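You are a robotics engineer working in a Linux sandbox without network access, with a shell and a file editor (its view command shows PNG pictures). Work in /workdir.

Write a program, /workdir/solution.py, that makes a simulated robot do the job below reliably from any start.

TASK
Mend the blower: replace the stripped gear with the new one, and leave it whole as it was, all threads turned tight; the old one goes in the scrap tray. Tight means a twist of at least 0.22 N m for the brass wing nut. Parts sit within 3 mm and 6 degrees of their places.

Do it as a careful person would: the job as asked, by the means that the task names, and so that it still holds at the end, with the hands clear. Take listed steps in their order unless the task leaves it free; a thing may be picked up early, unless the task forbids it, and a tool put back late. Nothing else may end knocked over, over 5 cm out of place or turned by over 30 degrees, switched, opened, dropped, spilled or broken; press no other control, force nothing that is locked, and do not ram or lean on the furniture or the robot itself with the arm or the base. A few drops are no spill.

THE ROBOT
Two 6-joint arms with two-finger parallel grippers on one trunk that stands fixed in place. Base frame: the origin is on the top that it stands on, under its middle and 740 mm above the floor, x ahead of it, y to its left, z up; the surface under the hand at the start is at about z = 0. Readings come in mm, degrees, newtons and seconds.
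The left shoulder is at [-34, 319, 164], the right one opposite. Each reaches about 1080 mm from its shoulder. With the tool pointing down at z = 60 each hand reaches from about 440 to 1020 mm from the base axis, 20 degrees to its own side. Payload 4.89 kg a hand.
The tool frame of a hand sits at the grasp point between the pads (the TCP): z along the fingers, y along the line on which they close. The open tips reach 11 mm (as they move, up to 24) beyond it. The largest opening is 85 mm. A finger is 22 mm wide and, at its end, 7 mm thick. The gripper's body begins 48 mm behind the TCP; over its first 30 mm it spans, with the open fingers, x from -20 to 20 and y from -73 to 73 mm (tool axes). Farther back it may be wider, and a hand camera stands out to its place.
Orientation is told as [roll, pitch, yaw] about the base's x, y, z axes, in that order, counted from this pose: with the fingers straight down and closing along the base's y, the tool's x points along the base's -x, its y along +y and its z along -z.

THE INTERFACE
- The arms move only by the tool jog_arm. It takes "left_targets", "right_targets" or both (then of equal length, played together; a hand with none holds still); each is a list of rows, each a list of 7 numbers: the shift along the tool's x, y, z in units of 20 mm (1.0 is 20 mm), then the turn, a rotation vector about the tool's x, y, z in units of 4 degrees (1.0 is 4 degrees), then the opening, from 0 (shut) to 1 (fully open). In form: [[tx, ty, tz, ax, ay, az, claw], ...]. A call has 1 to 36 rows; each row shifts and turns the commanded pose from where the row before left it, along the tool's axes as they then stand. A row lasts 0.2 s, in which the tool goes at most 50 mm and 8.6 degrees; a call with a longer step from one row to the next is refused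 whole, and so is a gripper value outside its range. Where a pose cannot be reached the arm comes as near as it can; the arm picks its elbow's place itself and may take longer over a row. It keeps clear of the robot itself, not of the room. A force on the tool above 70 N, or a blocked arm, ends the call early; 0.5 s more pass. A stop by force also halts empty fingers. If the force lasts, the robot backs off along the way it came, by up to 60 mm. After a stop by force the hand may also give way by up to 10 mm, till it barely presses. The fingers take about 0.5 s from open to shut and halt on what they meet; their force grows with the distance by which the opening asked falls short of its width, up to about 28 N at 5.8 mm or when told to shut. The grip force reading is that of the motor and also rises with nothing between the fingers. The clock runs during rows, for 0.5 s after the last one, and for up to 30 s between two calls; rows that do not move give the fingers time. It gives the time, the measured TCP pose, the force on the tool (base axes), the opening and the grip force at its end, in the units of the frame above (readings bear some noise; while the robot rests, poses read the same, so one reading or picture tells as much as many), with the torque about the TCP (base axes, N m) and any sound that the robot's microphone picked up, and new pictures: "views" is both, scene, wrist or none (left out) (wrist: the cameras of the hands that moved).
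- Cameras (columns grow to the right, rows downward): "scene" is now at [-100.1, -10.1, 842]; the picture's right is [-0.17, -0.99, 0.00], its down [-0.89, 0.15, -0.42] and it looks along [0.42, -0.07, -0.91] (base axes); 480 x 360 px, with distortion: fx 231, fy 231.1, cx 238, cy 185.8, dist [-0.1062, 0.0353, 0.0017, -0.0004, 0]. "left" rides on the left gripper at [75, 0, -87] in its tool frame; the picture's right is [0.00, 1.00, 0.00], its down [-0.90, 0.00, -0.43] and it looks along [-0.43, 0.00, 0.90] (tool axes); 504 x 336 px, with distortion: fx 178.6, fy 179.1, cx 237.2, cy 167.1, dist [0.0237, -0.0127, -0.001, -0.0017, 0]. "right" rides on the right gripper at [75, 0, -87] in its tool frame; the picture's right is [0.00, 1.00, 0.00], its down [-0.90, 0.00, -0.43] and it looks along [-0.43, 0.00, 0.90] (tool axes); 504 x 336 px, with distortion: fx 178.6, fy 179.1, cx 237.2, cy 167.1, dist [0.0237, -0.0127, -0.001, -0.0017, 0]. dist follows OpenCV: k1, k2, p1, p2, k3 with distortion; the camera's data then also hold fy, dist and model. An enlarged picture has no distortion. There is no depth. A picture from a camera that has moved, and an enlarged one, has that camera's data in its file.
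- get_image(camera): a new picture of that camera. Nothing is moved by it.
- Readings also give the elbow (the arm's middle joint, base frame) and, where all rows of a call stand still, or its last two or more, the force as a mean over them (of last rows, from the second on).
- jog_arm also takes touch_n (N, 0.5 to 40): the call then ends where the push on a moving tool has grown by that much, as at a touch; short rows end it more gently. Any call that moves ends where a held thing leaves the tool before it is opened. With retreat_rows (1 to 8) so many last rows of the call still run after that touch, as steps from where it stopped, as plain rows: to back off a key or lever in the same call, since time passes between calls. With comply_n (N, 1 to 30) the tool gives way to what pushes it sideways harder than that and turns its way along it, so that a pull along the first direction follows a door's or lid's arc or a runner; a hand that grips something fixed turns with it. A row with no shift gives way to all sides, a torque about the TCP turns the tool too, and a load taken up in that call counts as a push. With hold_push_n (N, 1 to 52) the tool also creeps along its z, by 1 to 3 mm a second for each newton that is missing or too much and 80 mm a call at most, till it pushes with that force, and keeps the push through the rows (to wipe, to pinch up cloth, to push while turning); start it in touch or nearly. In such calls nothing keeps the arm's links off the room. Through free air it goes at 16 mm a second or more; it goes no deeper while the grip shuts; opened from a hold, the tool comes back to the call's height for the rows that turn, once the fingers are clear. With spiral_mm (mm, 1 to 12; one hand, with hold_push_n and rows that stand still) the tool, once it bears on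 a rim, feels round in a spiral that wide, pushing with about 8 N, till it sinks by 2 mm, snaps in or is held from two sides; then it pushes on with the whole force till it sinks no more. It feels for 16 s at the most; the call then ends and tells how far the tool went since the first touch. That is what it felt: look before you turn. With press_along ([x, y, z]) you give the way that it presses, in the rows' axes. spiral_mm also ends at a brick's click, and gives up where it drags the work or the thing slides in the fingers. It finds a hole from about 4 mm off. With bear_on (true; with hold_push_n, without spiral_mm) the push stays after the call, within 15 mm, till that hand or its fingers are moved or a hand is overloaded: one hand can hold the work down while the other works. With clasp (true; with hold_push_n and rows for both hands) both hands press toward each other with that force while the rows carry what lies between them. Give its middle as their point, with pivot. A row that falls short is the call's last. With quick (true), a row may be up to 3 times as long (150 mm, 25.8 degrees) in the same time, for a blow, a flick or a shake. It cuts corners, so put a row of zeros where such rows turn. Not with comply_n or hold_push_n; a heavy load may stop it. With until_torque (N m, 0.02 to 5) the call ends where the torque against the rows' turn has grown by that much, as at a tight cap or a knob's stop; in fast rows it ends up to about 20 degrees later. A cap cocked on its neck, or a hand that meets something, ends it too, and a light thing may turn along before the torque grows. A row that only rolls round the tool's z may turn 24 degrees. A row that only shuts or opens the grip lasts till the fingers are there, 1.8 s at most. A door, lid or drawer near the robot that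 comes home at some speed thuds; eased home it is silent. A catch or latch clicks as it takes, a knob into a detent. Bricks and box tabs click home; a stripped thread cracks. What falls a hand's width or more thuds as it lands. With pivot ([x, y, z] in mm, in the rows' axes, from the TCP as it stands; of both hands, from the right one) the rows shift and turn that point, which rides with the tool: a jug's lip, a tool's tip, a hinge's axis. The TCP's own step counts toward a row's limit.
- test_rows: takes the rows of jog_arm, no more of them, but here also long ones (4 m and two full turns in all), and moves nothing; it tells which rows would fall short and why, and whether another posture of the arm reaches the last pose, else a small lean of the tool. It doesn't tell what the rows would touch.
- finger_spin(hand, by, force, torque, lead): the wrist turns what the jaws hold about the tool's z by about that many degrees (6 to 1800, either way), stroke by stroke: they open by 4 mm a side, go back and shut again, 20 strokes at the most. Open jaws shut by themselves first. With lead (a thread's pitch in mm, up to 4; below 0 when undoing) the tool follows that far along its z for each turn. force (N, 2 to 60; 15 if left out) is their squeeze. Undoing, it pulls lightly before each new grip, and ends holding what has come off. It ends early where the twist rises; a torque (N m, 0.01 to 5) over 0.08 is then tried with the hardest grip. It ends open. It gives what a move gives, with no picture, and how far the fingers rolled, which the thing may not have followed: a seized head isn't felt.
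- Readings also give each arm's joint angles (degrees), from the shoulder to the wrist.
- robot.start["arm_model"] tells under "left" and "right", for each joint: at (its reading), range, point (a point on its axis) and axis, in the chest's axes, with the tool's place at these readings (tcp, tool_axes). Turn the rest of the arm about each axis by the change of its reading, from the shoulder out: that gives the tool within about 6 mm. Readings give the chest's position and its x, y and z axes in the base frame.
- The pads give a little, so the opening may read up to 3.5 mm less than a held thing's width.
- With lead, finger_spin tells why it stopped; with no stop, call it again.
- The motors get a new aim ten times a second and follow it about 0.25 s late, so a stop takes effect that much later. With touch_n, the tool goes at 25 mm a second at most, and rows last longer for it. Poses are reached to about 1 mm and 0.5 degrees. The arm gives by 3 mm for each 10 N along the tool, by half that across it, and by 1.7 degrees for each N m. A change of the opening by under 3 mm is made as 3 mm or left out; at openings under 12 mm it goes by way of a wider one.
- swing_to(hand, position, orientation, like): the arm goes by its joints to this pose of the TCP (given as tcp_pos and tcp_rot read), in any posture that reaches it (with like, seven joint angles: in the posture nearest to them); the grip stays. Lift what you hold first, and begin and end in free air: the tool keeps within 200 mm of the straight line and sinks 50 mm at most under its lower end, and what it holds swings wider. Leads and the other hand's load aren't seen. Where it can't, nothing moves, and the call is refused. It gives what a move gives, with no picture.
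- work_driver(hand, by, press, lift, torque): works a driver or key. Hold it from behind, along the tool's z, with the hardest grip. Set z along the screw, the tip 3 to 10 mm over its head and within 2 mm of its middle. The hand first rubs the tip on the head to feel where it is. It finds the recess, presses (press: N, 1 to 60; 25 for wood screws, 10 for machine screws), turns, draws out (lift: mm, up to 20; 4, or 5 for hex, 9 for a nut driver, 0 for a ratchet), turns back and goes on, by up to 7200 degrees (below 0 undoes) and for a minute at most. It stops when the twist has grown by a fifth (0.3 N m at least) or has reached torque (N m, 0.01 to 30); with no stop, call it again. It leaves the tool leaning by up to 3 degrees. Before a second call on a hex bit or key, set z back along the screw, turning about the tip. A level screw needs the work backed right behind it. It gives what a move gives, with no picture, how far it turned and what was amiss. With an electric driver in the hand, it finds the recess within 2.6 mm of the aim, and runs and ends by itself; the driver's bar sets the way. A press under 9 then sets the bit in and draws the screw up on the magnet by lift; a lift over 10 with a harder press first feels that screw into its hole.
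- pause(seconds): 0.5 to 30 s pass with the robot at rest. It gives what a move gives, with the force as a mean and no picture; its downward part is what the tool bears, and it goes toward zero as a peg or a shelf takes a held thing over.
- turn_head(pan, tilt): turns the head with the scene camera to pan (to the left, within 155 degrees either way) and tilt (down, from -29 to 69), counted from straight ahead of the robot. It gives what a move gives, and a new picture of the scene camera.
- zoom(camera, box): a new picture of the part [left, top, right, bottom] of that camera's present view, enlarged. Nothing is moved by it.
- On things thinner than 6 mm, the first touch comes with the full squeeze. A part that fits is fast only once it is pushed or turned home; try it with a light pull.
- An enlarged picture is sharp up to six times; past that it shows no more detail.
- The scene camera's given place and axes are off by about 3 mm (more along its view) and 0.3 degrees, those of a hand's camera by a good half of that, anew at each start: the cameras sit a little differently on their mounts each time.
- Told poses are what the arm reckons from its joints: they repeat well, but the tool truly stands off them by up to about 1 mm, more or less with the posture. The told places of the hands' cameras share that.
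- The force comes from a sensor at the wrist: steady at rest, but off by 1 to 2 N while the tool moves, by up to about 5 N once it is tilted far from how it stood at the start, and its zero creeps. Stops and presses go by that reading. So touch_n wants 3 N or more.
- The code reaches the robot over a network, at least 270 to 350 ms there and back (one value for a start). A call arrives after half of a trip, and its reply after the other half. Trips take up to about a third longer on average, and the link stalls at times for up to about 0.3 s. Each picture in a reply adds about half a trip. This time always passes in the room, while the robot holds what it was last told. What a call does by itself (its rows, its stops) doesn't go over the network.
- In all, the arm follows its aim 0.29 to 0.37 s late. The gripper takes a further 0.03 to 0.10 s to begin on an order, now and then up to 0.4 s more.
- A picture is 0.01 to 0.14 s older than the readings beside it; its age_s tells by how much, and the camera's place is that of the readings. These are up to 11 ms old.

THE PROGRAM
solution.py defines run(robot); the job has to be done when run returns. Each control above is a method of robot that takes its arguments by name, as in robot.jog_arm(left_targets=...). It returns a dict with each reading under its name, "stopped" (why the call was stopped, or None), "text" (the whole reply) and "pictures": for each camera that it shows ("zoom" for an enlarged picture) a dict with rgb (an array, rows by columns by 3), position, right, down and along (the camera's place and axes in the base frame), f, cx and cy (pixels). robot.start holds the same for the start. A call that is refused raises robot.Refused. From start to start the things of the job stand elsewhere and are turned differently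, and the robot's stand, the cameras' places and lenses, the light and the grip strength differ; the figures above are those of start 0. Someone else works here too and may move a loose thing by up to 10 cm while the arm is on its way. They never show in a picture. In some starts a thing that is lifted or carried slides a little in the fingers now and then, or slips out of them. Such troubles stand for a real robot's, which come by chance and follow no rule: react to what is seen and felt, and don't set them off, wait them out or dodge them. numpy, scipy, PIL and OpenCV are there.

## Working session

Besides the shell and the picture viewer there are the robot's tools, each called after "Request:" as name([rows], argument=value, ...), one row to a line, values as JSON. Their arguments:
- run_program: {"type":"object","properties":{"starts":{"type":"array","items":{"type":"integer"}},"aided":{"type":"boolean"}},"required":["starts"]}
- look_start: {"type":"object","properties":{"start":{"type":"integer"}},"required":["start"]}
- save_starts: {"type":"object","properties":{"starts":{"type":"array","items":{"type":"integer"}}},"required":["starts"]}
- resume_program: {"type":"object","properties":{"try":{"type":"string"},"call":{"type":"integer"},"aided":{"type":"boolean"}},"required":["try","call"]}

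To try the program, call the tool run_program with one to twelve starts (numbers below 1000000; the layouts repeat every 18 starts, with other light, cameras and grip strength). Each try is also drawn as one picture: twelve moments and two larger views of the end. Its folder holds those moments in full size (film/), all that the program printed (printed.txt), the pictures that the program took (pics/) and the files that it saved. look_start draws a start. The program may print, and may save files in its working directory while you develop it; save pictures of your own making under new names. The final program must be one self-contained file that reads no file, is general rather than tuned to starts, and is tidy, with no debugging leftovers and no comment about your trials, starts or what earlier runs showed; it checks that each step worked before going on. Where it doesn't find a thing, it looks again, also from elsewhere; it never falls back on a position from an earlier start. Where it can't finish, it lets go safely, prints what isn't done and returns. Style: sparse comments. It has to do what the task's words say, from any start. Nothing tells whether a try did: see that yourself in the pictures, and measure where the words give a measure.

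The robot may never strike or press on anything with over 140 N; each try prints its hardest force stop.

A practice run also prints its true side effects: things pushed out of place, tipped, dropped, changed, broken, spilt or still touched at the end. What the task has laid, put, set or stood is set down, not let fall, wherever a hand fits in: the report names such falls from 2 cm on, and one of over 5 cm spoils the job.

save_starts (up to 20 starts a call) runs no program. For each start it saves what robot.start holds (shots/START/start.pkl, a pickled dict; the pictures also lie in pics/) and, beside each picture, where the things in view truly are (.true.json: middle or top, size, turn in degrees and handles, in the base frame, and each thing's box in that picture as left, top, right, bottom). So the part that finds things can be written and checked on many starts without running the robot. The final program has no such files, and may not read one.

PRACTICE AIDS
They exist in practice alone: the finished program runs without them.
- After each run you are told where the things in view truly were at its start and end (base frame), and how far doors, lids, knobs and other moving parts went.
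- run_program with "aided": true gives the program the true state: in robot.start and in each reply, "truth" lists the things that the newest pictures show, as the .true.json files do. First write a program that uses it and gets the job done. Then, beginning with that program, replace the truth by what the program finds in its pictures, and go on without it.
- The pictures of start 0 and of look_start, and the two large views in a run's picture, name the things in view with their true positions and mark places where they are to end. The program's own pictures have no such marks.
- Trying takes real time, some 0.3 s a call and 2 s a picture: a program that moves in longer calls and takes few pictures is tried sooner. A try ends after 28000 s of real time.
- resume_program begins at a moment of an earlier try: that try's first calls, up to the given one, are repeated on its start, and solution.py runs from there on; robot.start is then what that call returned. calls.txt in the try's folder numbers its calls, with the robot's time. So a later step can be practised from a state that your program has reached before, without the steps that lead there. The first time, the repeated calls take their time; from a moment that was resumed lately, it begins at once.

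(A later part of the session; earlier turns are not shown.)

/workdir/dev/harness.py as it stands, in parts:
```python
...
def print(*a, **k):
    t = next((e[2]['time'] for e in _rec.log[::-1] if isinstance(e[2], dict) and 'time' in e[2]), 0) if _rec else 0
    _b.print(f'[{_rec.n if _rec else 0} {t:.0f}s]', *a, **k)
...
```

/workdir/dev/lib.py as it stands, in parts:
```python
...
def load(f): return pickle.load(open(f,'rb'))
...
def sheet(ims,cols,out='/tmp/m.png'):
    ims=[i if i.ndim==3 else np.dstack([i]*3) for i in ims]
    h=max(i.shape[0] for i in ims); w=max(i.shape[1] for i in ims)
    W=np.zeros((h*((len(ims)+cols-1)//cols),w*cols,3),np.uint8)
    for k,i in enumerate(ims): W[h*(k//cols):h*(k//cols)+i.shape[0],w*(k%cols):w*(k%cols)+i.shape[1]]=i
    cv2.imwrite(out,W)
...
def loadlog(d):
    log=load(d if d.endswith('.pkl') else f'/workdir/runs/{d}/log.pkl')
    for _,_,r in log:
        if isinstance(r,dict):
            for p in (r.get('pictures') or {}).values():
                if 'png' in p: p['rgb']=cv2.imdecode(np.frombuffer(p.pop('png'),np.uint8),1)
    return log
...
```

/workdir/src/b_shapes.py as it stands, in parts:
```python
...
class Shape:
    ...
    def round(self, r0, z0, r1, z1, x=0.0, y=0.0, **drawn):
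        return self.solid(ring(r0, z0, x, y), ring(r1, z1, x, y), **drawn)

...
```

```bash
cd /workdir; cat dev/build.py dev/harness.py dev/lib.py dev/t_find.py dev/x_survey.py
```

```text
"""build.py [final | dev] [extra.py] [log.pkl N]"""
import glob, sys, re
a=sys.argv[1:]
src=''.join(open(f).read() for f in sorted(glob.glob('/workdir/src/*.py')))
if a[0]=='final':
    src=''.join(l for l in src.splitlines(True) if not l.rstrip().endswith('#dbg'))
else:
    rest=a[1:]
    if rest and rest[0].endswith('.py'): src+='\n\n'+open(rest.pop(0)).read()
    src+='\nREPLAY = %r\n'%((rest[0],int(rest[1])) if rest else None,)+open('/workdir/dev/harness.py').read()
open('/workdir/solution.py','w').write(src)
compile(src,'solution.py','exec'); print(len(src.splitlines()),'lines')


# ================= dev harness
import pickle as _pk, time as _time, os as _os, traceback as _tb
_real_run = run
class _Rec:
    def __init__(s, robot):
        s.robot, s.Refused, s.log, s.past, s.n = robot, robot.Refused, [], [], 0
        s.start = robot.start
        if REPLAY:
            old = _inflate(_pk.load(open(REPLAY[0], 'rb'))); s.start = old[0][2]; s.past = old[1:REPLAY[1] + 1]
        s.log.append(('start', {}, s.start))
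    def __getattr__(s, name):
        def call(**k):
            s.n += 1
            if s.past:
                n0, k0, r = s.past.pop(0)
                assert n0 == name, ('replay diverged', s.n, n0, name)
                s.log.append((n0, k0, r))
            else:
                try: r = getattr(s.robot, name)(**k)
                except s.Refused as e: r = e
                s.log.append((name, k, r if isinstance(r, dict) else str(r)))
            if not isinstance(r, dict): raise s.Refused(str(r))
            return r
        return call
import builtins as _b
_rec = None
def print(*a, **k):
    t = next((e[2]['time'] for e in _rec.log[::-1] if isinstance(e[2], dict) and 'time' in e[2]), 0) if _rec else 0
    _b.print(f'[{_rec.n if _rec else 0} {t:.0f}s]', *a, **k)
def run(robot):
    global _rec
    np.set_printoptions(precision=2, suppress=True, linewidth=200)
    _rec = _Rec(robot); t0 = _time.time()
    try: _real_run(_rec)
    except Exception: _tb.print_exc(); _b.print(_tb.format_exc())
    finally:
        for _, _, r in _rec.log:
            if isinstance(r, dict):
                for p in (r.get('pictures') or {}).values():
                    if isinstance(p.get('rgb'), np.ndarray): p['png'] = cv2.imencode('.png', p.pop('rgb'))[1].tobytes()
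        _pk.dump(_rec.log, open('log.pkl', 'wb'))
        print('real', round(_time.time() - t0), 'cpu', round(_time.process_time()))
def _inflate(log):
    for _, _, r in log:
        if isinstance(r, dict):
            for p in (r.get('pictures') or {}).values():
                if 'png' in p: p['rgb'] = cv2.imdecode(np.frombuffer(p.pop('png'), np.uint8), 1)
    return log
import glob, pickle, json, sys, time
for _f in sorted(glob.glob('/workdir/src/*.py')): exec(compile(open(_f).read(), _f, 'exec'))
def load(f): return pickle.load(open(f,'rb'))
def truths(i):
    T={}
    for f in glob.glob(f'/workdir/shots/{i}/pics/*.true.json'):
        for t in json.load(open(f))['things']: T[t['name']]=t
    return T
def sheet(ims,cols,out='/tmp/m.png'):
    ims=[i if i.ndim==3 else np.dstack([i]*3) for i in ims]
    h=max(i.shape[0] for i in ims); w=max(i.shape[1] for i in ims)
    W=np.zeros((h*((len(ims)+cols-1)//cols),w*cols,3),np.uint8)
    for k,i in enumerate(ims): W[h*(k//cols):h*(k//cols)+i.shape[0],w*(k%cols):w*(k%cols)+i.shape[1]]=i
    cv2.imwrite(out,W)
def overlay(p,items,up=1,gamma=0.65):
    im=cv2.resize((255*(p.rgb/max(np.percentile(p.rgb,99.5),1)).clip(0,1)**gamma).astype(np.uint8)[...,::-1],None,fx=up,fy=up,interpolation=cv2.INTER_CUBIC)
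    for shape,T in items:
        _,uv,_=p.trace(shape,T,700)
        for u,v in (uv+0.5)*up-0.5: cv2.circle(im,(int(round(u)),int(round(v))),1 if up>1 else 0,(255,0,255),-1)
    return im
def label(im,t):
    im=np.ascontiguousarray(im); cv2.putText(im,t,(4,16),0,0.5,(0,255,255),1); return im
def loadlog(d):
    log=load(d if d.endswith('.pkl') else f'/workdir/runs/{d}/log.pkl')
    for _,_,r in log:
        if isinstance(r,dict):
            for p in (r.get('pictures') or {}).values():
                if 'png' in p: p['rgb']=cv2.imdecode(np.frombuffer(p.pop('png'),np.uint8),1)
    return log
np.set_printoptions(precision=2, suppress=True, linewidth=200)
from lib import *
LAY={}
for f in glob.glob('/workdir/shots/*/start.pkl'):
    i=int(f.split('/')[-2]); LAY.setdefault(i%18,{}).update(truths(i))
pickle.dump(LAY,open('lay.pkl','wb'))
blower=housing_shape(True).add(fan_shape()).add(cover_shape(),frame(z=82)).add(nut_shape(),frame(z=102)).add(crank_shape(),frame(SHAFT,0,124.7,pitch=3)).add(Shape().box(-64,104,-46,46,46,82,8),drawn=False)
ims=[]
def cells(mask,step): k=max(1,round(step/CELL)); return CELLS[::k,::k][mask[::k,::k]>0]
for d in sorted(glob.glob('/workdir/runs/011*')):
    L=loadlog(d+'/log.pkl'); i=int(d[-2:]); T=LAY[i%18]
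    if len(L)<7: continue
    p=Picture(L[5][2]['pictures']['scene']); Z=[Picture(L[k][2]['pictures']['zoom']) for k in (8,9,10)]
    out=[i]; t0=time.time()
    m=tints(p,60)
    big=patches(m['green'],2000)
    spots=cells(cv2.dilate(np.uint8(big[0]),disc(20)),8)
    B,e=search(Z[0],blower,spots,8,range(0,360,8)); out+=['B',(B[:2,3]-T['brass wing nut']['centre'][:2]).round(),round(wrap(yaw_of(B)-T['brass wing nut']['yaw']),1),round(e,2),round(time.time()-t0,1)]
    c=CELLS[patches(tints(p,12)['red'],1500)[0]].mean(0)
    R,e=search(Z[2],tray_shape(),grid(c,30,4),4,range(0,180,6)); out+=['T',(R[:2,3]-(T['scrap tray'].get('top') or T['scrap tray']['centre'])[:2]).round(),round(e,2)]
    Z[1].screen=Shape().add(blower,B)
    G,e=search(Z[1],gear_shape(),grid(T['new gear']['centre'],30,3),3,range(0,20,5)); out+=['G',(G[:2,3]-T['new gear']['centre'][:2]).round(),round(e,2)]
    t0=time.time()
    top=patches(cv2.morphologyEx(np.uint8(tints(p,0)['table']),cv2.MORPH_OPEN,disc(26)),0)[0]
    hull=Table.depth(cv2.fillConvexPoly(np.zeros(top.shape,np.uint8),np.int32(cv2.boxPoints(cv2.minAreaRect(cv2.findNonZero(np.uint8(top))))),1)>0)>130
    dep=Table.depth(top)
    F,e=search(p,leaflet_shape(),cells((hull>0)&(dep<90)&(CELLS[...,0]>150),12),12,range(-90,91,5),tries=8)
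    t=T['leaflet']; Ft=frame(*t['centre'][:2],0,t['yaw']+90)@frame(-96.5); out+=['L',step_between(Ft,F)[[0,1,5]].round(),round(e,2),round(time.time()-t0,1)]
    print(*out)
    ims+=[overlay(p,[(leaflet_shape(),F)]),overlay(Z[2],[(tray_shape(),R)])]
sheet([cv2.resize(i,None,fx=.66,fy=.66,interpolation=cv2.INTER_AREA) for i in ims],6)
def run(robot):
    import os
    try: print('files', os.getcwd(), os.listdir('/workdir')[:5], len(open('/workdir/dev/lib.py').read()))
    except Exception as e: print('no file access', e)
    link=Link(robot); arms=[Arm(n,link) for n in ('left','right')]
    for a in arms:
        q=a.polar(a.at); way=[q,q+[0,0,80,0,0,0],a.PARK]
        print(a.name,a.can(way),a.jog(a.rows(way,45)),a.polar(a.at),a.parked)
    r=link('turn_head',pan=0,tilt=66)
    whole=Picture(r['pictures']['scene'])
    for y in (300,-300): link.zoom('scene',whole,np.array([[0,y-300,0],[0,y+300,0],[600,y-300,0],[600,y+300,0]]),0)
    T={t['name']:t for t in (r['truth']['things'] if isinstance(r['truth'],dict) else r['truth'])}
    for n,m in (('brass wing nut',200),('new gear',60),('scrap tray',110)):
        if n in T: link.zoom('scene',whole,np.array([T[n].get('centre') or T[n]['top']],float),m)
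```

View /workdir/start0/pics/000_scene.png

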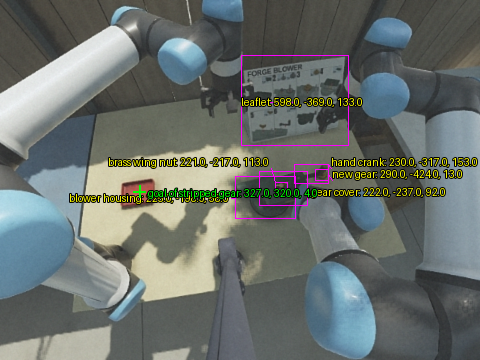

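```bash
cd /workdir; ls runs/006_start8 runs/008_start8 runs/011_start54; cat runs/006_start8/calls.txt | cut -c1-260 | head -80; cat dev/base.py | head -80
```

```text
runs/006_start8:
a.pkl
a.png
a_full.pkl
a_full.png
b.pkl
b.png
b_full.pkl
b_full.png
c.pkl
c.png
c_full.pkl
c_full.png
calls.txt
d.pkl
d.png
d_full.pkl
d_full.png
e.pkl
e.png
e_full.pkl
e_full.png
f.pkl
f.png
f_full.pkl
f_full.png
film
film.png
pics
printed.txt
solution.py
v0_a.pkl
v0_a.png
v0_b.pkl
v0_b.png
v0_full.pkl
v0_full.png
v1_a.pkl
v1_a.png
v1_b.pkl
v1_b.png
v1_full.pkl
v1_full.png
v2_a.pkl
v2_a.png
v2_b.pkl
v2_b.png
v2_full.pkl
v2_full.png
v3_a.pkl
v3_a.png
v3_b.pkl
v3_b.png
v3_full.pkl
v3_full.png
v4_a.pkl
v4_a.png
v4_b.pkl
v4_b.png
v4_full.pkl
v4_full.png

runs/008_start8:
calls.txt
cover0.pkl
cover0.png
cover0_full.pkl
cover0_full.png
cover1.pkl
cover1.png
cover1_full.pkl
cover1_full.png
cover2.pkl
cover2.png
cover2_full.pkl
cover2_full.png
cover3.pkl
cover3.png
cover3_full.pkl
cover3_full.png
crank0.pkl
crank0.png
crank0_full.pkl
crank0_full.png
crank1.pkl
crank1.png
crank1_full.pkl
crank1_full.png
crank2.pkl
crank2.png
crank2_full.pkl
crank2_full.png
crank3.pkl
crank3.png
crank3_full.pkl
crank3_full.png
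crank4.pkl
crank4.png
crank4_full.pkl
crank4_full.png
film
film.png
fing_r.pkl
fing_r.png
gear0.pkl
gear0.png
gear0_full.pkl
gear0_full.png
gear1.pkl
gear1.png
gear1_full.pkl
gear1_full.png
gear2.pkl
gear2.png
gear2_full.pkl
gear2_full.png
gear3.pkl
gear3.png
gear3_full.pkl
gear3_full.png
gear4.pkl
gear4.png
gear4_full.pkl
gear4_full.png
gear5.pkl
gear5.png
gear5_full.pkl
gear5_full.png
high_r.pkl
high_r.png
high_r2.pkl
high_r2.png
high_s.pkl
high_s.png
nut0.pkl
nut0.png
nut0_full.pkl
nut0_full.png
nut1.pkl
nut1.png
nut1_full.pkl
nut1_full.png
nut2.pkl
nut2.png
nut2_full.pkl
nut2_full.png
nut3.pkl
nut3.png
nut3_full.pkl
nut3_full.png
oldheld0.pkl
oldheld0.png
oldheld0_full.pkl
oldheld0_full.png
oldheld1.pkl
oldheld1.png
oldheld1_full.pkl
oldheld1_full.png
open0.pkl
open0.png
open0_full.pkl
open0_full.png
open1.pkl
open1.png
open1_full.pkl
open1_full.png
open2.pkl
open2.png
open2_full.pkl
open2_full.png
pics
printed.txt
solution.py
tray0.pkl
tray0.png
tray0_full.pkl
tray0_full.png
tray1.pkl
tray1.png
tray1_full.pkl
tray1_full.png
tray2.pkl
tray2.png
tray2_full.pkl
tray2_full.png

runs/011_start54:
calls.txt
film
film.png
log.pkl
pics
printed.txt
solution.py
1 3.6 s jog_arm
2 5.0 s jog_arm
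3 5.4 s get_image
4 6.0 s zoom
5 8.4 s jog_arm
6 10.5 s jog_arm
7 11.9 s pause
8 12.3 s get_image
9 12.8 s zoom
10 14.2 s jog_arm
11 15.6 s jog_arm
12 16.8 s jog_arm
13 18.5 s jog_arm
14 20.2 s jog_arm
15 20.6 s get_image
16 21.2 s zoom
17 23.8 s jog_arm
18 25.6 s jog_arm
19 27.7 s jog_arm
20 28.1 s get_image
21 28.7 s zoom
22 30.3 s jog_arm
23 31.9 s jog_arm
24 32.2 s get_image
25 32.8 s zoom
26 34.6 s jog_arm
27 37.5 s jog_arm
28 37.9 s get_image
29 38.4 s zoom
30 42.5 s jog_arm
31 43.9 s jog_arm
32 44.2 s get_image
33 44.8 s zoom
34 82.7 s finger_spin
35 83.0 s get_image
36 83.6 s zoom
37 152.5 s finger_spin
38 152.8 s get_image
39 153.4 s zoom
40 216.1 s finger_spin
41 216.4 s get_image
42 217.1 s zoom
43 249.5 s finger_spin
44 250.0 s get_image
45 250.6 s zoom
46 252.2 s jog_arm
47 252.6 s get_image
48 253.1 s zoom
49 254.7 s jog_arm
50 259.2 s jog_arm
51 260.6 s pause
52 262.0 s pause
53 264.0 s jog_arm
54 265.7 s jog_arm
55 267.1 s jog_arm
56 268.8 s jog_arm
57 269.1 s get_image
58 269.7 s zoom
59 271.7 s jog_arm
60 275.6 s jog_arm
61 276.0 s get_image
62 276.5 s zoom
63 278.1 s jog_arm
64 279.8 s jog_arm
65 281.8 s jog_arm
66 282.2 s get_image
67 282.8 s zoom
68 284.2 s jog_arm
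69 285.6 s jog_arm
70 287.2 s jog_arm
71 288.8 s jog_arm
72 291.2 s jog_arm
73 291.6 s get_image
74 292.2 s zoom
75 293.8 s jog_arm
76 295.0 s jog_arm
77 296.2 s jog_arm
78 297.6 s jog_arm
79 298.8 s jog_arm
80 299.2 s get_image
import numpy as np, cv2, pickle, time
from scipy.spatial.transform import Rotation as Rot
R0 = np.diag([-1.0, 1.0, -1.0])
def rpy2R(rpy): return Rot.from_euler('xyz', rpy, degrees=True).as_matrix() @ R0
def R2rpy(R): return Rot.from_matrix(R @ R0.T).as_euler('xyz', degrees=True)
def Rz(a): return Rot.from_euler('z', a, degrees=True).as_matrix()
class Bot:
    def __init__(s, robot):
        s.r = robot; s.last = robot.start; s.n = 0
    def pose(s, h):
        return np.array(s.last[h+'_tcp_pos'], float), rpy2R(s.last[h+'_tcp_rot'])
    def call(s, name, **k):
        o = getattr(s.r, name)(**k)
        if 'left_tcp_pos' in o: s.last = o
        return o
    def rows(s, h, p, R, g, step=40., astep=8., frm=None):
        p0, Ra = frm if frm else s.pose(h)
        rv = Rot.from_matrix(Ra.T @ R).as_rotvec(degrees=True)
        n = int(max(1, np.ceil(np.linalg.norm(p-p0)/step), np.ceil(np.linalg.norm(rv)/astep)))
        out = []
        for i in range(n):
            Ri = Ra @ Rot.from_rotvec(rv*i/n, degrees=True).as_matrix()
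            out.append([*(Ri.T @ (p-p0)/n/20), *(rv/n/4), g])
        return [[float(x) for x in r] for r in out]
    def move(s, h, p, R, g, step=40., astep=8., **k):
        rows = s.rows(h, np.array(p, float), R, g, step, astep)
        for i in range(0, len(rows), 36):
            o = s.call('jog_arm', **{h+'_targets': rows[i:i+36]}, **k)
            if o['stopped']: break
        return o
    def save(s, pic, name):
        cv2.imwrite(name+'.png', pic['rgb'][..., ::-1])
        pickle.dump(pic, open(name+'.pkl', 'wb'))
CAMP = np.array([75, 0, -87.])
CAMR = np.array([[0, 1, 0], [-0.9023, 0, -0.4312], [-0.4312, 0, 0.9023]]).T
def look_pose(target, az, el, dist):
    """tool pose whose camera looks at target from azimuth az (camera side), elevation el."""
    a, e = np.radians([az, el])
    v = np.array([np.cos(a)*np.cos(e), np.sin(a)*np.cos(e), np.sin(e)])
    along = -v
    right = np.array([np.sin(a), -np.cos(a), 0])
    down = np.cross(along, right)
    C = np.stack([right, down, along], 1)
    R = C @ CAMR.T
    return np.array(target)+v*dist - R @ CAMP, R
def project(pic, P):
    P = np.atleast_2d(np.asarray(P, float)) - pic['position']
    x, y, z = P @ pic['right'], P @ pic['down'], P @ pic['along']
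    x, y = x/z, y/z
    if 'dist' in pic:
        k1, k2, p1, p2, k3 = pic['dist']
        r2 = x*x+y*y
        f = 1+k1*r2+k2*r2*r2+k3*r2**3
        x, y = x*f+2*p1*x*y+p2*(r2+2*x*x), y*f+p1*(r2+2*y*y)+2*p2*x*y
    return np.stack([pic['f']*x+pic['cx'], pic.get('fy', pic['f'])*y+pic['cy']], 1)
def truth(o):
    t = o['truth']
    if isinstance(t, dict): t = t.get('things', t)
    return {x['name']: x for x in t}
def zoom_at(b, h, pic, P, w, name):
    u, v = project(pic, P)[0]
    hh = w*2/3
    x0 = int(np.clip(u-w/2, 0, 504-w)); y0 = int(np.clip(v-hh/2, 0, 336-hh))
    o = b.call('zoom', camera=h, box=[x0, y0, int(x0+w), int(y0+hh)])
    z = o['pictures']['zoom']; z['tcp'] = b.pose(h)
    b.save(z, name)
    return z
def down_pose(yaw): return rpy2R([0, 0, yaw])
def brief(o, h, tag=''):
    extra = [l for l in o['text'].split('\n') if not l.startswith(('time','left_','right_','chest','head','left joints','right joints'))]
    print(tag, 't', o.get('time'), o.get(h+'_tcp_pos'), o.get(h+'_tcp_rot'), 'F', o.get(h+'_ft_force'), 'M', o.get(h+'_moment'), 'gap', o.get(h+'_finger_gap'), o.get(h+'_gripper_force'), 'stop', o['stopped'], extra)
def grip(b, h, g, n=1, **k):
    return b.call('jog_arm', **{h+'_targets': [[0,0,0,0,0,0,g]]*n}, **k)
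def snap(b, h, name, P=None, w=120):
    o = b.call('get_image', camera=h); pic = o['pictures'][h]; pic['tcp'] = b.pose(h); b.save(pic, name+'_full')
    if P is not None: zoom_at(b, h, pic, P, w, name)
    return o
def tr(o, *names):
    T = truth(o)
    for n in T:
```

```bash
cd /workdir; cat runs/011_start54/calls.txt | cut -c1-200; cd dev; python -c "
from lib import *
L=loadlog('011_start54')
for i,(n,k,r) in enumerate(L):
    print(i,n,str(k)[:80], list(r.keys()) if i in (1,2,5,6) else '')
print(L[2][2]['text'])
print(L[1][2]['text'])
LAY=load('lay.pkl')
for i in range(18):
    T=LAY[i]
    print(i,{n:(np.round(t.get('centre') or t.get('top'))[:2].astype(int).tolist(),round(t.get('yaw',0))) for n,t in T.items() if n in('brass wing nut','new gear','scrap tray','leaflet','crank')})
print(LAY[0].keys())
"
```

```text
1 0.2 s test_rows
2 4.9 s jog_arm
3 5.2 s test_rows
4 8.3 s jog_arm
5 9.7 s turn_head
6 10.2 s zoom
7 10.6 s zoom
8 11.1 s zoom
9 11.5 s zoom
10 12.0 s zoom
0 start {} 
1 test_rows {'left_targets': [[0.0, 0.0, -2.0, 0.0, 0.0, 0.0, 1.0], [0.0, 0.0, -2.0, 0.0, 0. ['stopped', 'text', 'every row is in reach', 'truth', 'pictures']
2 jog_arm {'left_targets': [[0.0, 0.0, -2.0, 0.0, 0.0, 0.0, 1.0], [0.0, 0.0, -2.0, 0.0, 0. ['stopped', 'text', 'time', 'left_tcp_pos', 'left_tcp_rot', 'left_ft_force', 'left_moment', 'left_finger_gap', 'left_gripper_force', 'left_joint angles', 'left_elbow', 'right_tcp_pos', 'right_tcp_rot', 'right_ft_force', 'right_moment', 'right_finger_gap', 'right_gripper_force', 'right_joint angles', 'right_elbow', "left joints allow a turn about the tool's z of", 'chest position', 'chest axes', 'head pan, tilt', 'truth', 'pictures']
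3 test_rows {'right_targets': [[0.0, 0.0, -2.0000000000000027, 0.0, 0.0, 0.0, 1.0], [0.0, 0. 
4 jog_arm {'right_targets': [[0.0, 0.0, -2.0000000000000027, 0.0, 0.0, 0.0, 1.0], [0.0, 0. 
5 turn_head {'pan': 0, 'tilt': 66} ['stopped', 'text', 'time', 'left_tcp_pos', 'left_tcp_rot', 'left_ft_force', 'left_moment', 'left_finger_gap', 'left_gripper_force', 'left_joint angles', 'left_elbow', 'right_tcp_pos', 'right_tcp_rot', 'right_ft_force', 'right_moment', 'right_finger_gap', 'right_gripper_force', 'right_joint angles', 'right_elbow', 'chest position', 'chest axes', 'head pan, tilt', 'truth', 'pictures']
6 zoom {'camera': 'scene', 'box': [60, 118, 247, 258]} ['stopped', 'text', '2.41 times; it has an f, cx and cy of its own', 'truth', 'pictures']
7 zoom {'camera': 'scene', 'box': [228, 118, 415, 258]} 
8 zoom {'camera': 'scene', 'box': [222, 126, 382, 246]} 
9 zoom {'camera': 'scene', 'box': [306, 150, 386, 210]} 
10 zoom {'camera': 'scene', 'box': [117, 143, 197, 203]} 
time: 4.9
left_tcp_pos: [35.3, 254.9, 684.0]
left_tcp_rot: [0.1, 0.1, -44.8]
left_ft_force: [0.0, -0.4, 0.1]
left_moment: [0.08, 0.01, 0.0]
left_finger_gap: 85.3
left_gripper_force: 0.0
left_joint angles: [45.3, -20.2, 0.0, 42.2, 22.0, 90.1, 0.5]
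left_elbow: [-48.1, 519.2, 562.8]
right_tcp_pos: [279.5, -384.1, 372.7]
right_tcp_rot: [0.0, 0.0, 0.0]
right_ft_force: [0.1, 0.1, -0.1]
right_moment: [-0.02, 0.01, 0.0]
right_finger_gap: 85.3
right_gripper_force: 0.1
right_joint angles: [-27.7, -42.8, 0.0, 112.0, 69.3, 90.0, -27.7]
right_elbow: [-193.0, -278.8, 476.0]
left joints allow a turn about the tool's z of: [170.0, -170.0]
chest position: [0.0, -0.1, 164.1]
chest axes: [[1.0, 0.0, 0.0], [0.0, 1.0, 0.0], [0.0, 0.0, 1.0]]
head pan, tilt: [-7.1, 66.0]
every row is in reach
0 {'new gear': ([290, -424], -108), 'brass wing nut': ([221, -217], -84), 'scrap tray': ([327, 320], -90), 'leaflet': ([598, -369], -86)}
1 {'new gear': ([419, -315], -43), 'brass wing nut': ([315, -103], -46), 'scrap tray': ([108, 77], -48), 'leaflet': ([581, -25], -41)}
2 {'new gear': ([259, -270], -100), 'brass wing nut': ([359, 152], -143), 'scrap tray': ([327, 420], -90), 'leaflet': ([619, -315], -86)}
3 {'new gear': ([226, -452], -96), 'brass wing nut': ([174, 2], -87), 'scrap tray': ([227, 320], -90), 'leaflet': ([437, -381], -93)}
4 {'new gear': ([214, -368], -88), 'brass wing nut': ([309, 142], -144), 'scrap tray': ([327, 420], -90), 'leaflet': ([645, -163], -94)}
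5 {'new gear': ([272, -359], -93), 'brass wing nut': ([208, 105], -67), 'scrap tray': ([277, 370], -90), 'leaflet': ([575, -353], -94)}
6 {'new gear': ([166, -286], -100), 'brass wing nut': ([464, 155], -150), 'scrap tray': ([327, 420], -90), 'leaflet': ([630, -259], -92)}
7 {'new gear': ([265, -528], -92), 'brass wing nut': ([194, -203], -77), 'scrap tray': ([177, 270], -90), 'leaflet': ([500, -444], -98)}
8 {'new gear': ([360, -306], -92), 'brass wing nut': ([337, 158], -110), 'scrap tray': ([277, 470], -90), 'leaflet': ([632, -206], -90)}
9 {'new gear': ([202, -371], -96), 'brass wing nut': ([303, -249], -135), 'scrap tray': ([277, 270], -90), 'leaflet': ([607, -373], -83)}
10 {'new gear': ([262, -504], -90), 'brass wing nut': ([217, 9], -87), 'scrap tray': ([177, 270], -90), 'leaflet': ([441, -450], -92)}
11 {'new gear': ([304, -390], -70), 'brass wing nut': ([250, -279], -107), 'scrap tray': ([204, 21], -106), 'leaflet': ([593, -47], -34)}
12 {'new gear': ([296, -378], -104), 'brass wing nut': ([207, -154], -55), 'scrap tray': ([277, 270], -90), 'leaflet': ([522, -412], -82)}
13 {'new gear': ([168, -341], -97), 'brass wing nut': ([260, 127], -118), 'scrap tray': ([277, 420], -90), 'leaflet': ([621, -185], -91)}
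14 {'new gear': ([292, -302], -85), 'brass wing nut': ([193, -210], -36), 'scrap tray': ([277, 370], -90), 'leaflet': ([556, -351], -102)}
15 {'new gear': ([285, -354], -90), 'brass wing nut': ([242, -134], -49), 'scrap tray': ([296, 132], 180), 'leaflet': ([622, -238], -93)}
16 {'new gear': ([364, -338], -76), 'brass wing nut': ([203, -215], -35), 'scrap tray': ([272, 75], -147), 'leaflet': ([591, -277], -105)}
17 {'new gear': ([394, -208], -60), 'brass wing nut': ([224, -87], -38), 'scrap tray': ([14, 173], 28), 'leaflet': ([496, 47], -41)}
dict_keys(['blower housing', 'new gear', 'crank wheel', 'gear cover', 'hand crank', 'brass wing nut', 'scrap tray', 'leaflet'])
```

```bash
cd /workdir/dev; python -c "
from lib import *
import cv2
ims=[cv2.imread('/workdir/runs/'+f+'.png') for f in ['006_start8/v0_a','006_start8/v2_b','006_start8/b','006_start8/d','008_start8/open0','008_start8/open1','008_start8/oldheld0','008_start8/gear0','008_start8/cover0','008_start8/crank0','008_start8/nut0','008_start8/tray0']]
print([i.shape for i in ims])
sheet(ims,3)
"; cat ../runs/008_start8/printed.txt | cut -c1-300 | head -70
```

```text
[(332, 504, 3), (332, 504, 3), (332, 504, 3), (332, 504, 3), (332, 504, 3), (332, 504, 3), (332, 504, 3), (332, 504, 3), (332, 504, 3), (332, 504, 3), (332, 504, 3), (332, 504, 3)]
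 t 321.3 [399.9, -249.7, 420.5] [0.2, -0.1, 0.0] F [-0.4, 0.1, -0.1] M [-0.05, -0.04, 0.04] gap 85.3 0.1 stop None []
 t 323.7 [400.2, -251.5, 149.6] [0.0, 0.1, -0.1] F [-0.2, 0.1, 0.4] M [-0.03, -0.02, 0.04] gap 85.3 0.1 stop None []
gear t 325.3 [435.0, -305.8, 80.6] [0.1, 0.1, 0.0] F [-0.2, 0.3, 0.1] M [-0.06, -0.04, 0.01] gap 85.3 0.2 stop None []
gear t 327.5 [359.8, -306.1, 59.7] [-0.4, -0.4, -0.1] F [-0.3, 0.3, 0.3] M [-0.04, -0.04, 0.03] gap 85.3 0.1 stop None []
gear t 331.7 [360.4, -231.4, 80.3] [0.1, 0.2, 90.4] F [-0.8, -0.1, -0.3] M [-0.01, -0.12, 0.03] gap 85.3 0.0 stop None []
gear t 334.0 [358.9, -331.3, 39.0] [0.4, -0.7, 89.8] F [-0.5, 0.2, 0.5] M [-0.04, -0.07, 0.03] gap 85.3 0.1 stop None []
gear t 340.4 [360.5, -379.7, 80.6] [0.2, -0.3, -90.1] F [-0.4, 0.4, -0.4] M [-0.06, -0.05, 0.01] gap 85.3 0.0 stop None []
gear t 342.6 [359.4, -321.2, 79.9] [0.0, -0.4, -90.0] F [-0.3, 0.0, 0.2] M [0.0, -0.05, 0.01] gap 85.3 0.1 stop None []
 t 347.3 [400.2, -250.7, 250.9] [0.2, -0.2, 0.1] F [-0.3, 0.1, -0.3] M [-0.02, -0.06, 0.0] gap 85.3 0.0 stop None []
 t 350.5 [260.1, -286.5, 649.7] [0.2, -0.2, 0.0] F [-0.2, -0.2, 0.0] M [0.02, -0.04, 0.02] gap 85.3 0.0 stop None []
 t 354.3 [260.4, -286.5, 649.6] [0.3, 0.2, 90.1] F [-0.6, 0.1, 0.5] M [-0.03, -0.08, 0.02] gap 85.3 0.0 stop None []
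 t 358.0 [337.0, 158.1, 169.9] [0.1, -0.3, -20.1] F [0.6, 0.8, -0.1] M [-0.12, 0.09, 0.0] gap 38.0 0.0 stop None []
 t 361.4 [337.2, 158.1, 169.7] [0.0, -0.3, -110.0] F [0.8, 0.7, -0.1] M [-0.11, 0.12, -0.01] gap 38.0 0.0 stop None []
 t 362.9 [336.2, 157.9, 124.6] [0.0, -0.2, -109.8] F [0.5, 0.1, -0.4] M [-0.05, 0.06, 0.01] gap 38.0 0.0 stop None []
 t 365.3 [337.1, 158.2, 91.8] [-0.3, 0.2, -109.8] F [0.4, 0.1, -0.1] M [-0.03, 0.05, 0.01] gap 38.0 0.1 stop None []
shut t 366.7 [337.2, 158.2, 91.9] [-0.2, 0.2, -109.8] F [0.1, 0.8, 0.1] M [-0.11, 0.08, -0.01] gap 23.9 26.6 stop None []
    {'name': 'stripped gear', 'centre': [337.0, 158.0, 67.0], 'size': [49.0, 49.0, 25.0], 'yaw': -110.0, 'tilt': 0, 'foot_top_z': [54.0, 79.0]}
lift t 369.3 [337.2, 158.4, 101.1] [-0.3, 0.2, -109.8] F [1.3, 0.7, -2.5] M [-0.13, 0.13, -0.02] gap 23.9 26.7 stop None []
lift t 371.1 [337.2, 158.3, 122.5] [-0.2, 0.2, -109.8] F [0.4, 0.1, -1.9] M [-0.02, 0.04, -0.02] gap 23.9 26.6 stop None []
lift t 373.5 [336.8, 158.4, 161.4] [-0.2, 0.2, -109.8] F [0.8, 0.6, -1.4] M [-0.11, 0.1, -0.01] gap 23.9 26.6 stop None []
    {'name': 'fan pinion', 'centre': [350.0, 193.0, 67.0], 'size': [33.0, 33.0, 25.0], 'yaw': -110.0, 'tilt': 0, 'foot_top_z': [54.0, 79.0]}
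    {'name': 'crank wheel', 'centre': [317.0, 104.0, 97.0], 'size': [74.0, 74.0, 86.0], 'yaw': -110.0, 'tilt': 0, 'foot_top_z': [54.0, 141.0]}
    {'name': 'stripped gear', 'centre': [337.0, 159.0, 136.0], 'size': [49.0, 49.0, 25.0], 'yaw': -110.0, 'tilt': 0, 'foot_top_z': [124.0, 149.0]}
 t 379.7 [421.6, 419.6, 190.2] [0.1, -0.3, -0.1] F [0.2, -0.2, -1.7] M [0.03, 0.0, -0.01] gap 23.9 26.5 stop None []
 t 381.6 [418.9, 419.5, 50.4] [0.0, 0.1, -0.1] F [0.0, 0.1, -1.7] M [-0.02, -0.01, 0.01] gap 23.9 26.6 stop None []
set t 383.4 [420.3, 419.9, 38.1] [0.0, 0.1, -0.1] F [0.5, 0.6, -2.3] M [-0.1, 0.08, 0.01] gap 23.9 27.0 stop stopped in row 1 (left hand): the force on the tool changed by as much as was asked; the commanded pose now lies on the row's line, as far along as the tool got ["stopped in row 1 (left hand)
 t 386.4 [419.6, 420.0, 120.0] [0.0, 0.0, -0.1] F [-0.3, 1.0, -0.2] M [-0.17, -0.05, -0.01] gap 85.3 0.2 stop None []
tray t 388.1 [351.9, 470.1, 149.5] [-0.1, -0.1, -0.1] F [0.5, 0.3, 0.1] M [-0.04, 0.05, -0.02] gap 85.3 0.0 stop None []
tray t 391.5 [329.9, 378.7, 150.5] [0.0, -0.2, -60.0] F [0.3, 0.6, -0.2] M [-0.09, 0.03, -0.03] gap 85.3 0.1 stop None []
tray t 396.4 [328.9, 561.9, 150.3] [0.2, 0.2, 60.1] F [0.6, 0.0, -0.2] M [-0.02, 0.07, -0.02] gap 85.3 0.0 stop None []
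nut t 401.3 [435.0, 339.3, 75.5] [-0.3, -0.3, -0.2] F [0.1, -0.3, 0.1] M [0.04, 0.02, -0.01] gap 85.3 0.0 stop None []
nut t 403.5 [360.3, 340.4, 49.9] [0.0, -0.4, -0.2] F [0.8, 0.3, -0.3] M [-0.04, 0.1, -0.01] gap 85.3 0.0 stop None []
nut t 407.6 [360.2, 335.1, 45.1] [0.2, 0.2, 90.3] F [0.1, 0.2, -0.4] M [-0.03, 0.02, -0.01] gap 85.3 0.1 stop None []
nut t 411.9 [359.8, 301.8, 58.9] [0.1, -0.3, 178.5] F [0.4, 0.1, 0.2] M [-0.04, 0.06, 0.0] gap 85.3 0.0 stop None ['left hand out of reach, approached as far as the arm can: row 12 (row 12: joint 6 at its end (1 is at the shoulder); short by 3.0 mm and 6.0 degrees)']
crank t 415.1 [360.6, 303.2, 59.9] [0.6, -0.2, 178.9] F [0.7, 0.7, -0.7] M [-0.11, 0.1, -0.01] gap 85.3 0.0 stop None ['left hand out of reach, approached as far as the arm can: row 1 (row 1: joint 6 at its end (1 is at the shoulder); short by 15.0 mm and 7.0 degrees)']
crank t 417.0 [361.6, 304.2, 61.2] [0.6, -0.2, 179.4] F [0.5, -0.1, 0.3] M [0.01, 0.07, -0.01] gap 85.3 0.0 stop None ['left hand out of reach, approached as far as the arm can: row 1 (row 1: joint 6 at its end (1 is at the shoulder); short by 11.0 mm and 7.0 degrees)']
crank t 423.4 [553.9, 264.9, 128.5] [-0.1, 0.0, -0.1] F [0.5, 0.0, 0.5] M [-0.01, 0.07, -0.01] gap 85.3 0.1 stop None []
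crank t 426.0 [423.3, 265.4, 130.5] [-0.1, -0.1, -0.1] F [0.4, 0.6, 0.4] M [-0.08, 0.05, 0.0] gap 85.3 0.0 stop None []
crank t 430.1 [480.0, 339.8, 130.3] [0.3, 0.1, 90.0] F [-0.1, 0.3, -0.2] M [-0.06, -0.04, -0.02] gap 85.3 0.1 stop None []
cover t 436.1 [534.8, 72.6, 189.4] [0.3, 0.0, 0.2] F [0.6, -0.1, -0.2] M [-0.02, 0.09, 0.0] gap 85.3 0.0 stop None []
cover t 439.1 [513.1, 127.0, 170.5] [-0.2, 0.3, 44.9] F [0.1, 0.0, -0.2] M [-0.01, -0.01, 0.0] gap 85.3 0.0 stop None []
cover t 443.6 [468.0, 59.2, 189.6] [0.2, 0.1, -59.8] F [-0.1, -0.2, -0.3] M [0.03, -0.01, -0.02] gap 85.3 0.2 stop None []
cover t 447.4 [405.4, 20.9, 191.2] [0.0, 0.0, -136.1] F [1.1, 0.4, -0.2] M [-0.06, 0.14, -0.02] gap 85.3 0.1 stop None []
open t 450.0 [304.2, 68.3, 190.0] [-0.2, -0.2, -109.8] F [0.5, -0.3, 0.2] M [0.04, 0.07, 0.0] gap 85.3 0.0 stop None []
open t 454.2 [288.3, 155.7, 169.4] [-0.2, 0.0, -20.2] F [0.6, -0.4, -0.2] M [0.05, 0.06, 0.0] gap 85.3 0.0 stop None []
open t 458.4 [335.6, 153.1, 170.1] [0.1, -0.1, 70.3] F [0.4, 0.1, -0.1] M [-0.04, 0.04, -0.01] gap 85.3 0.1 stop None []
```

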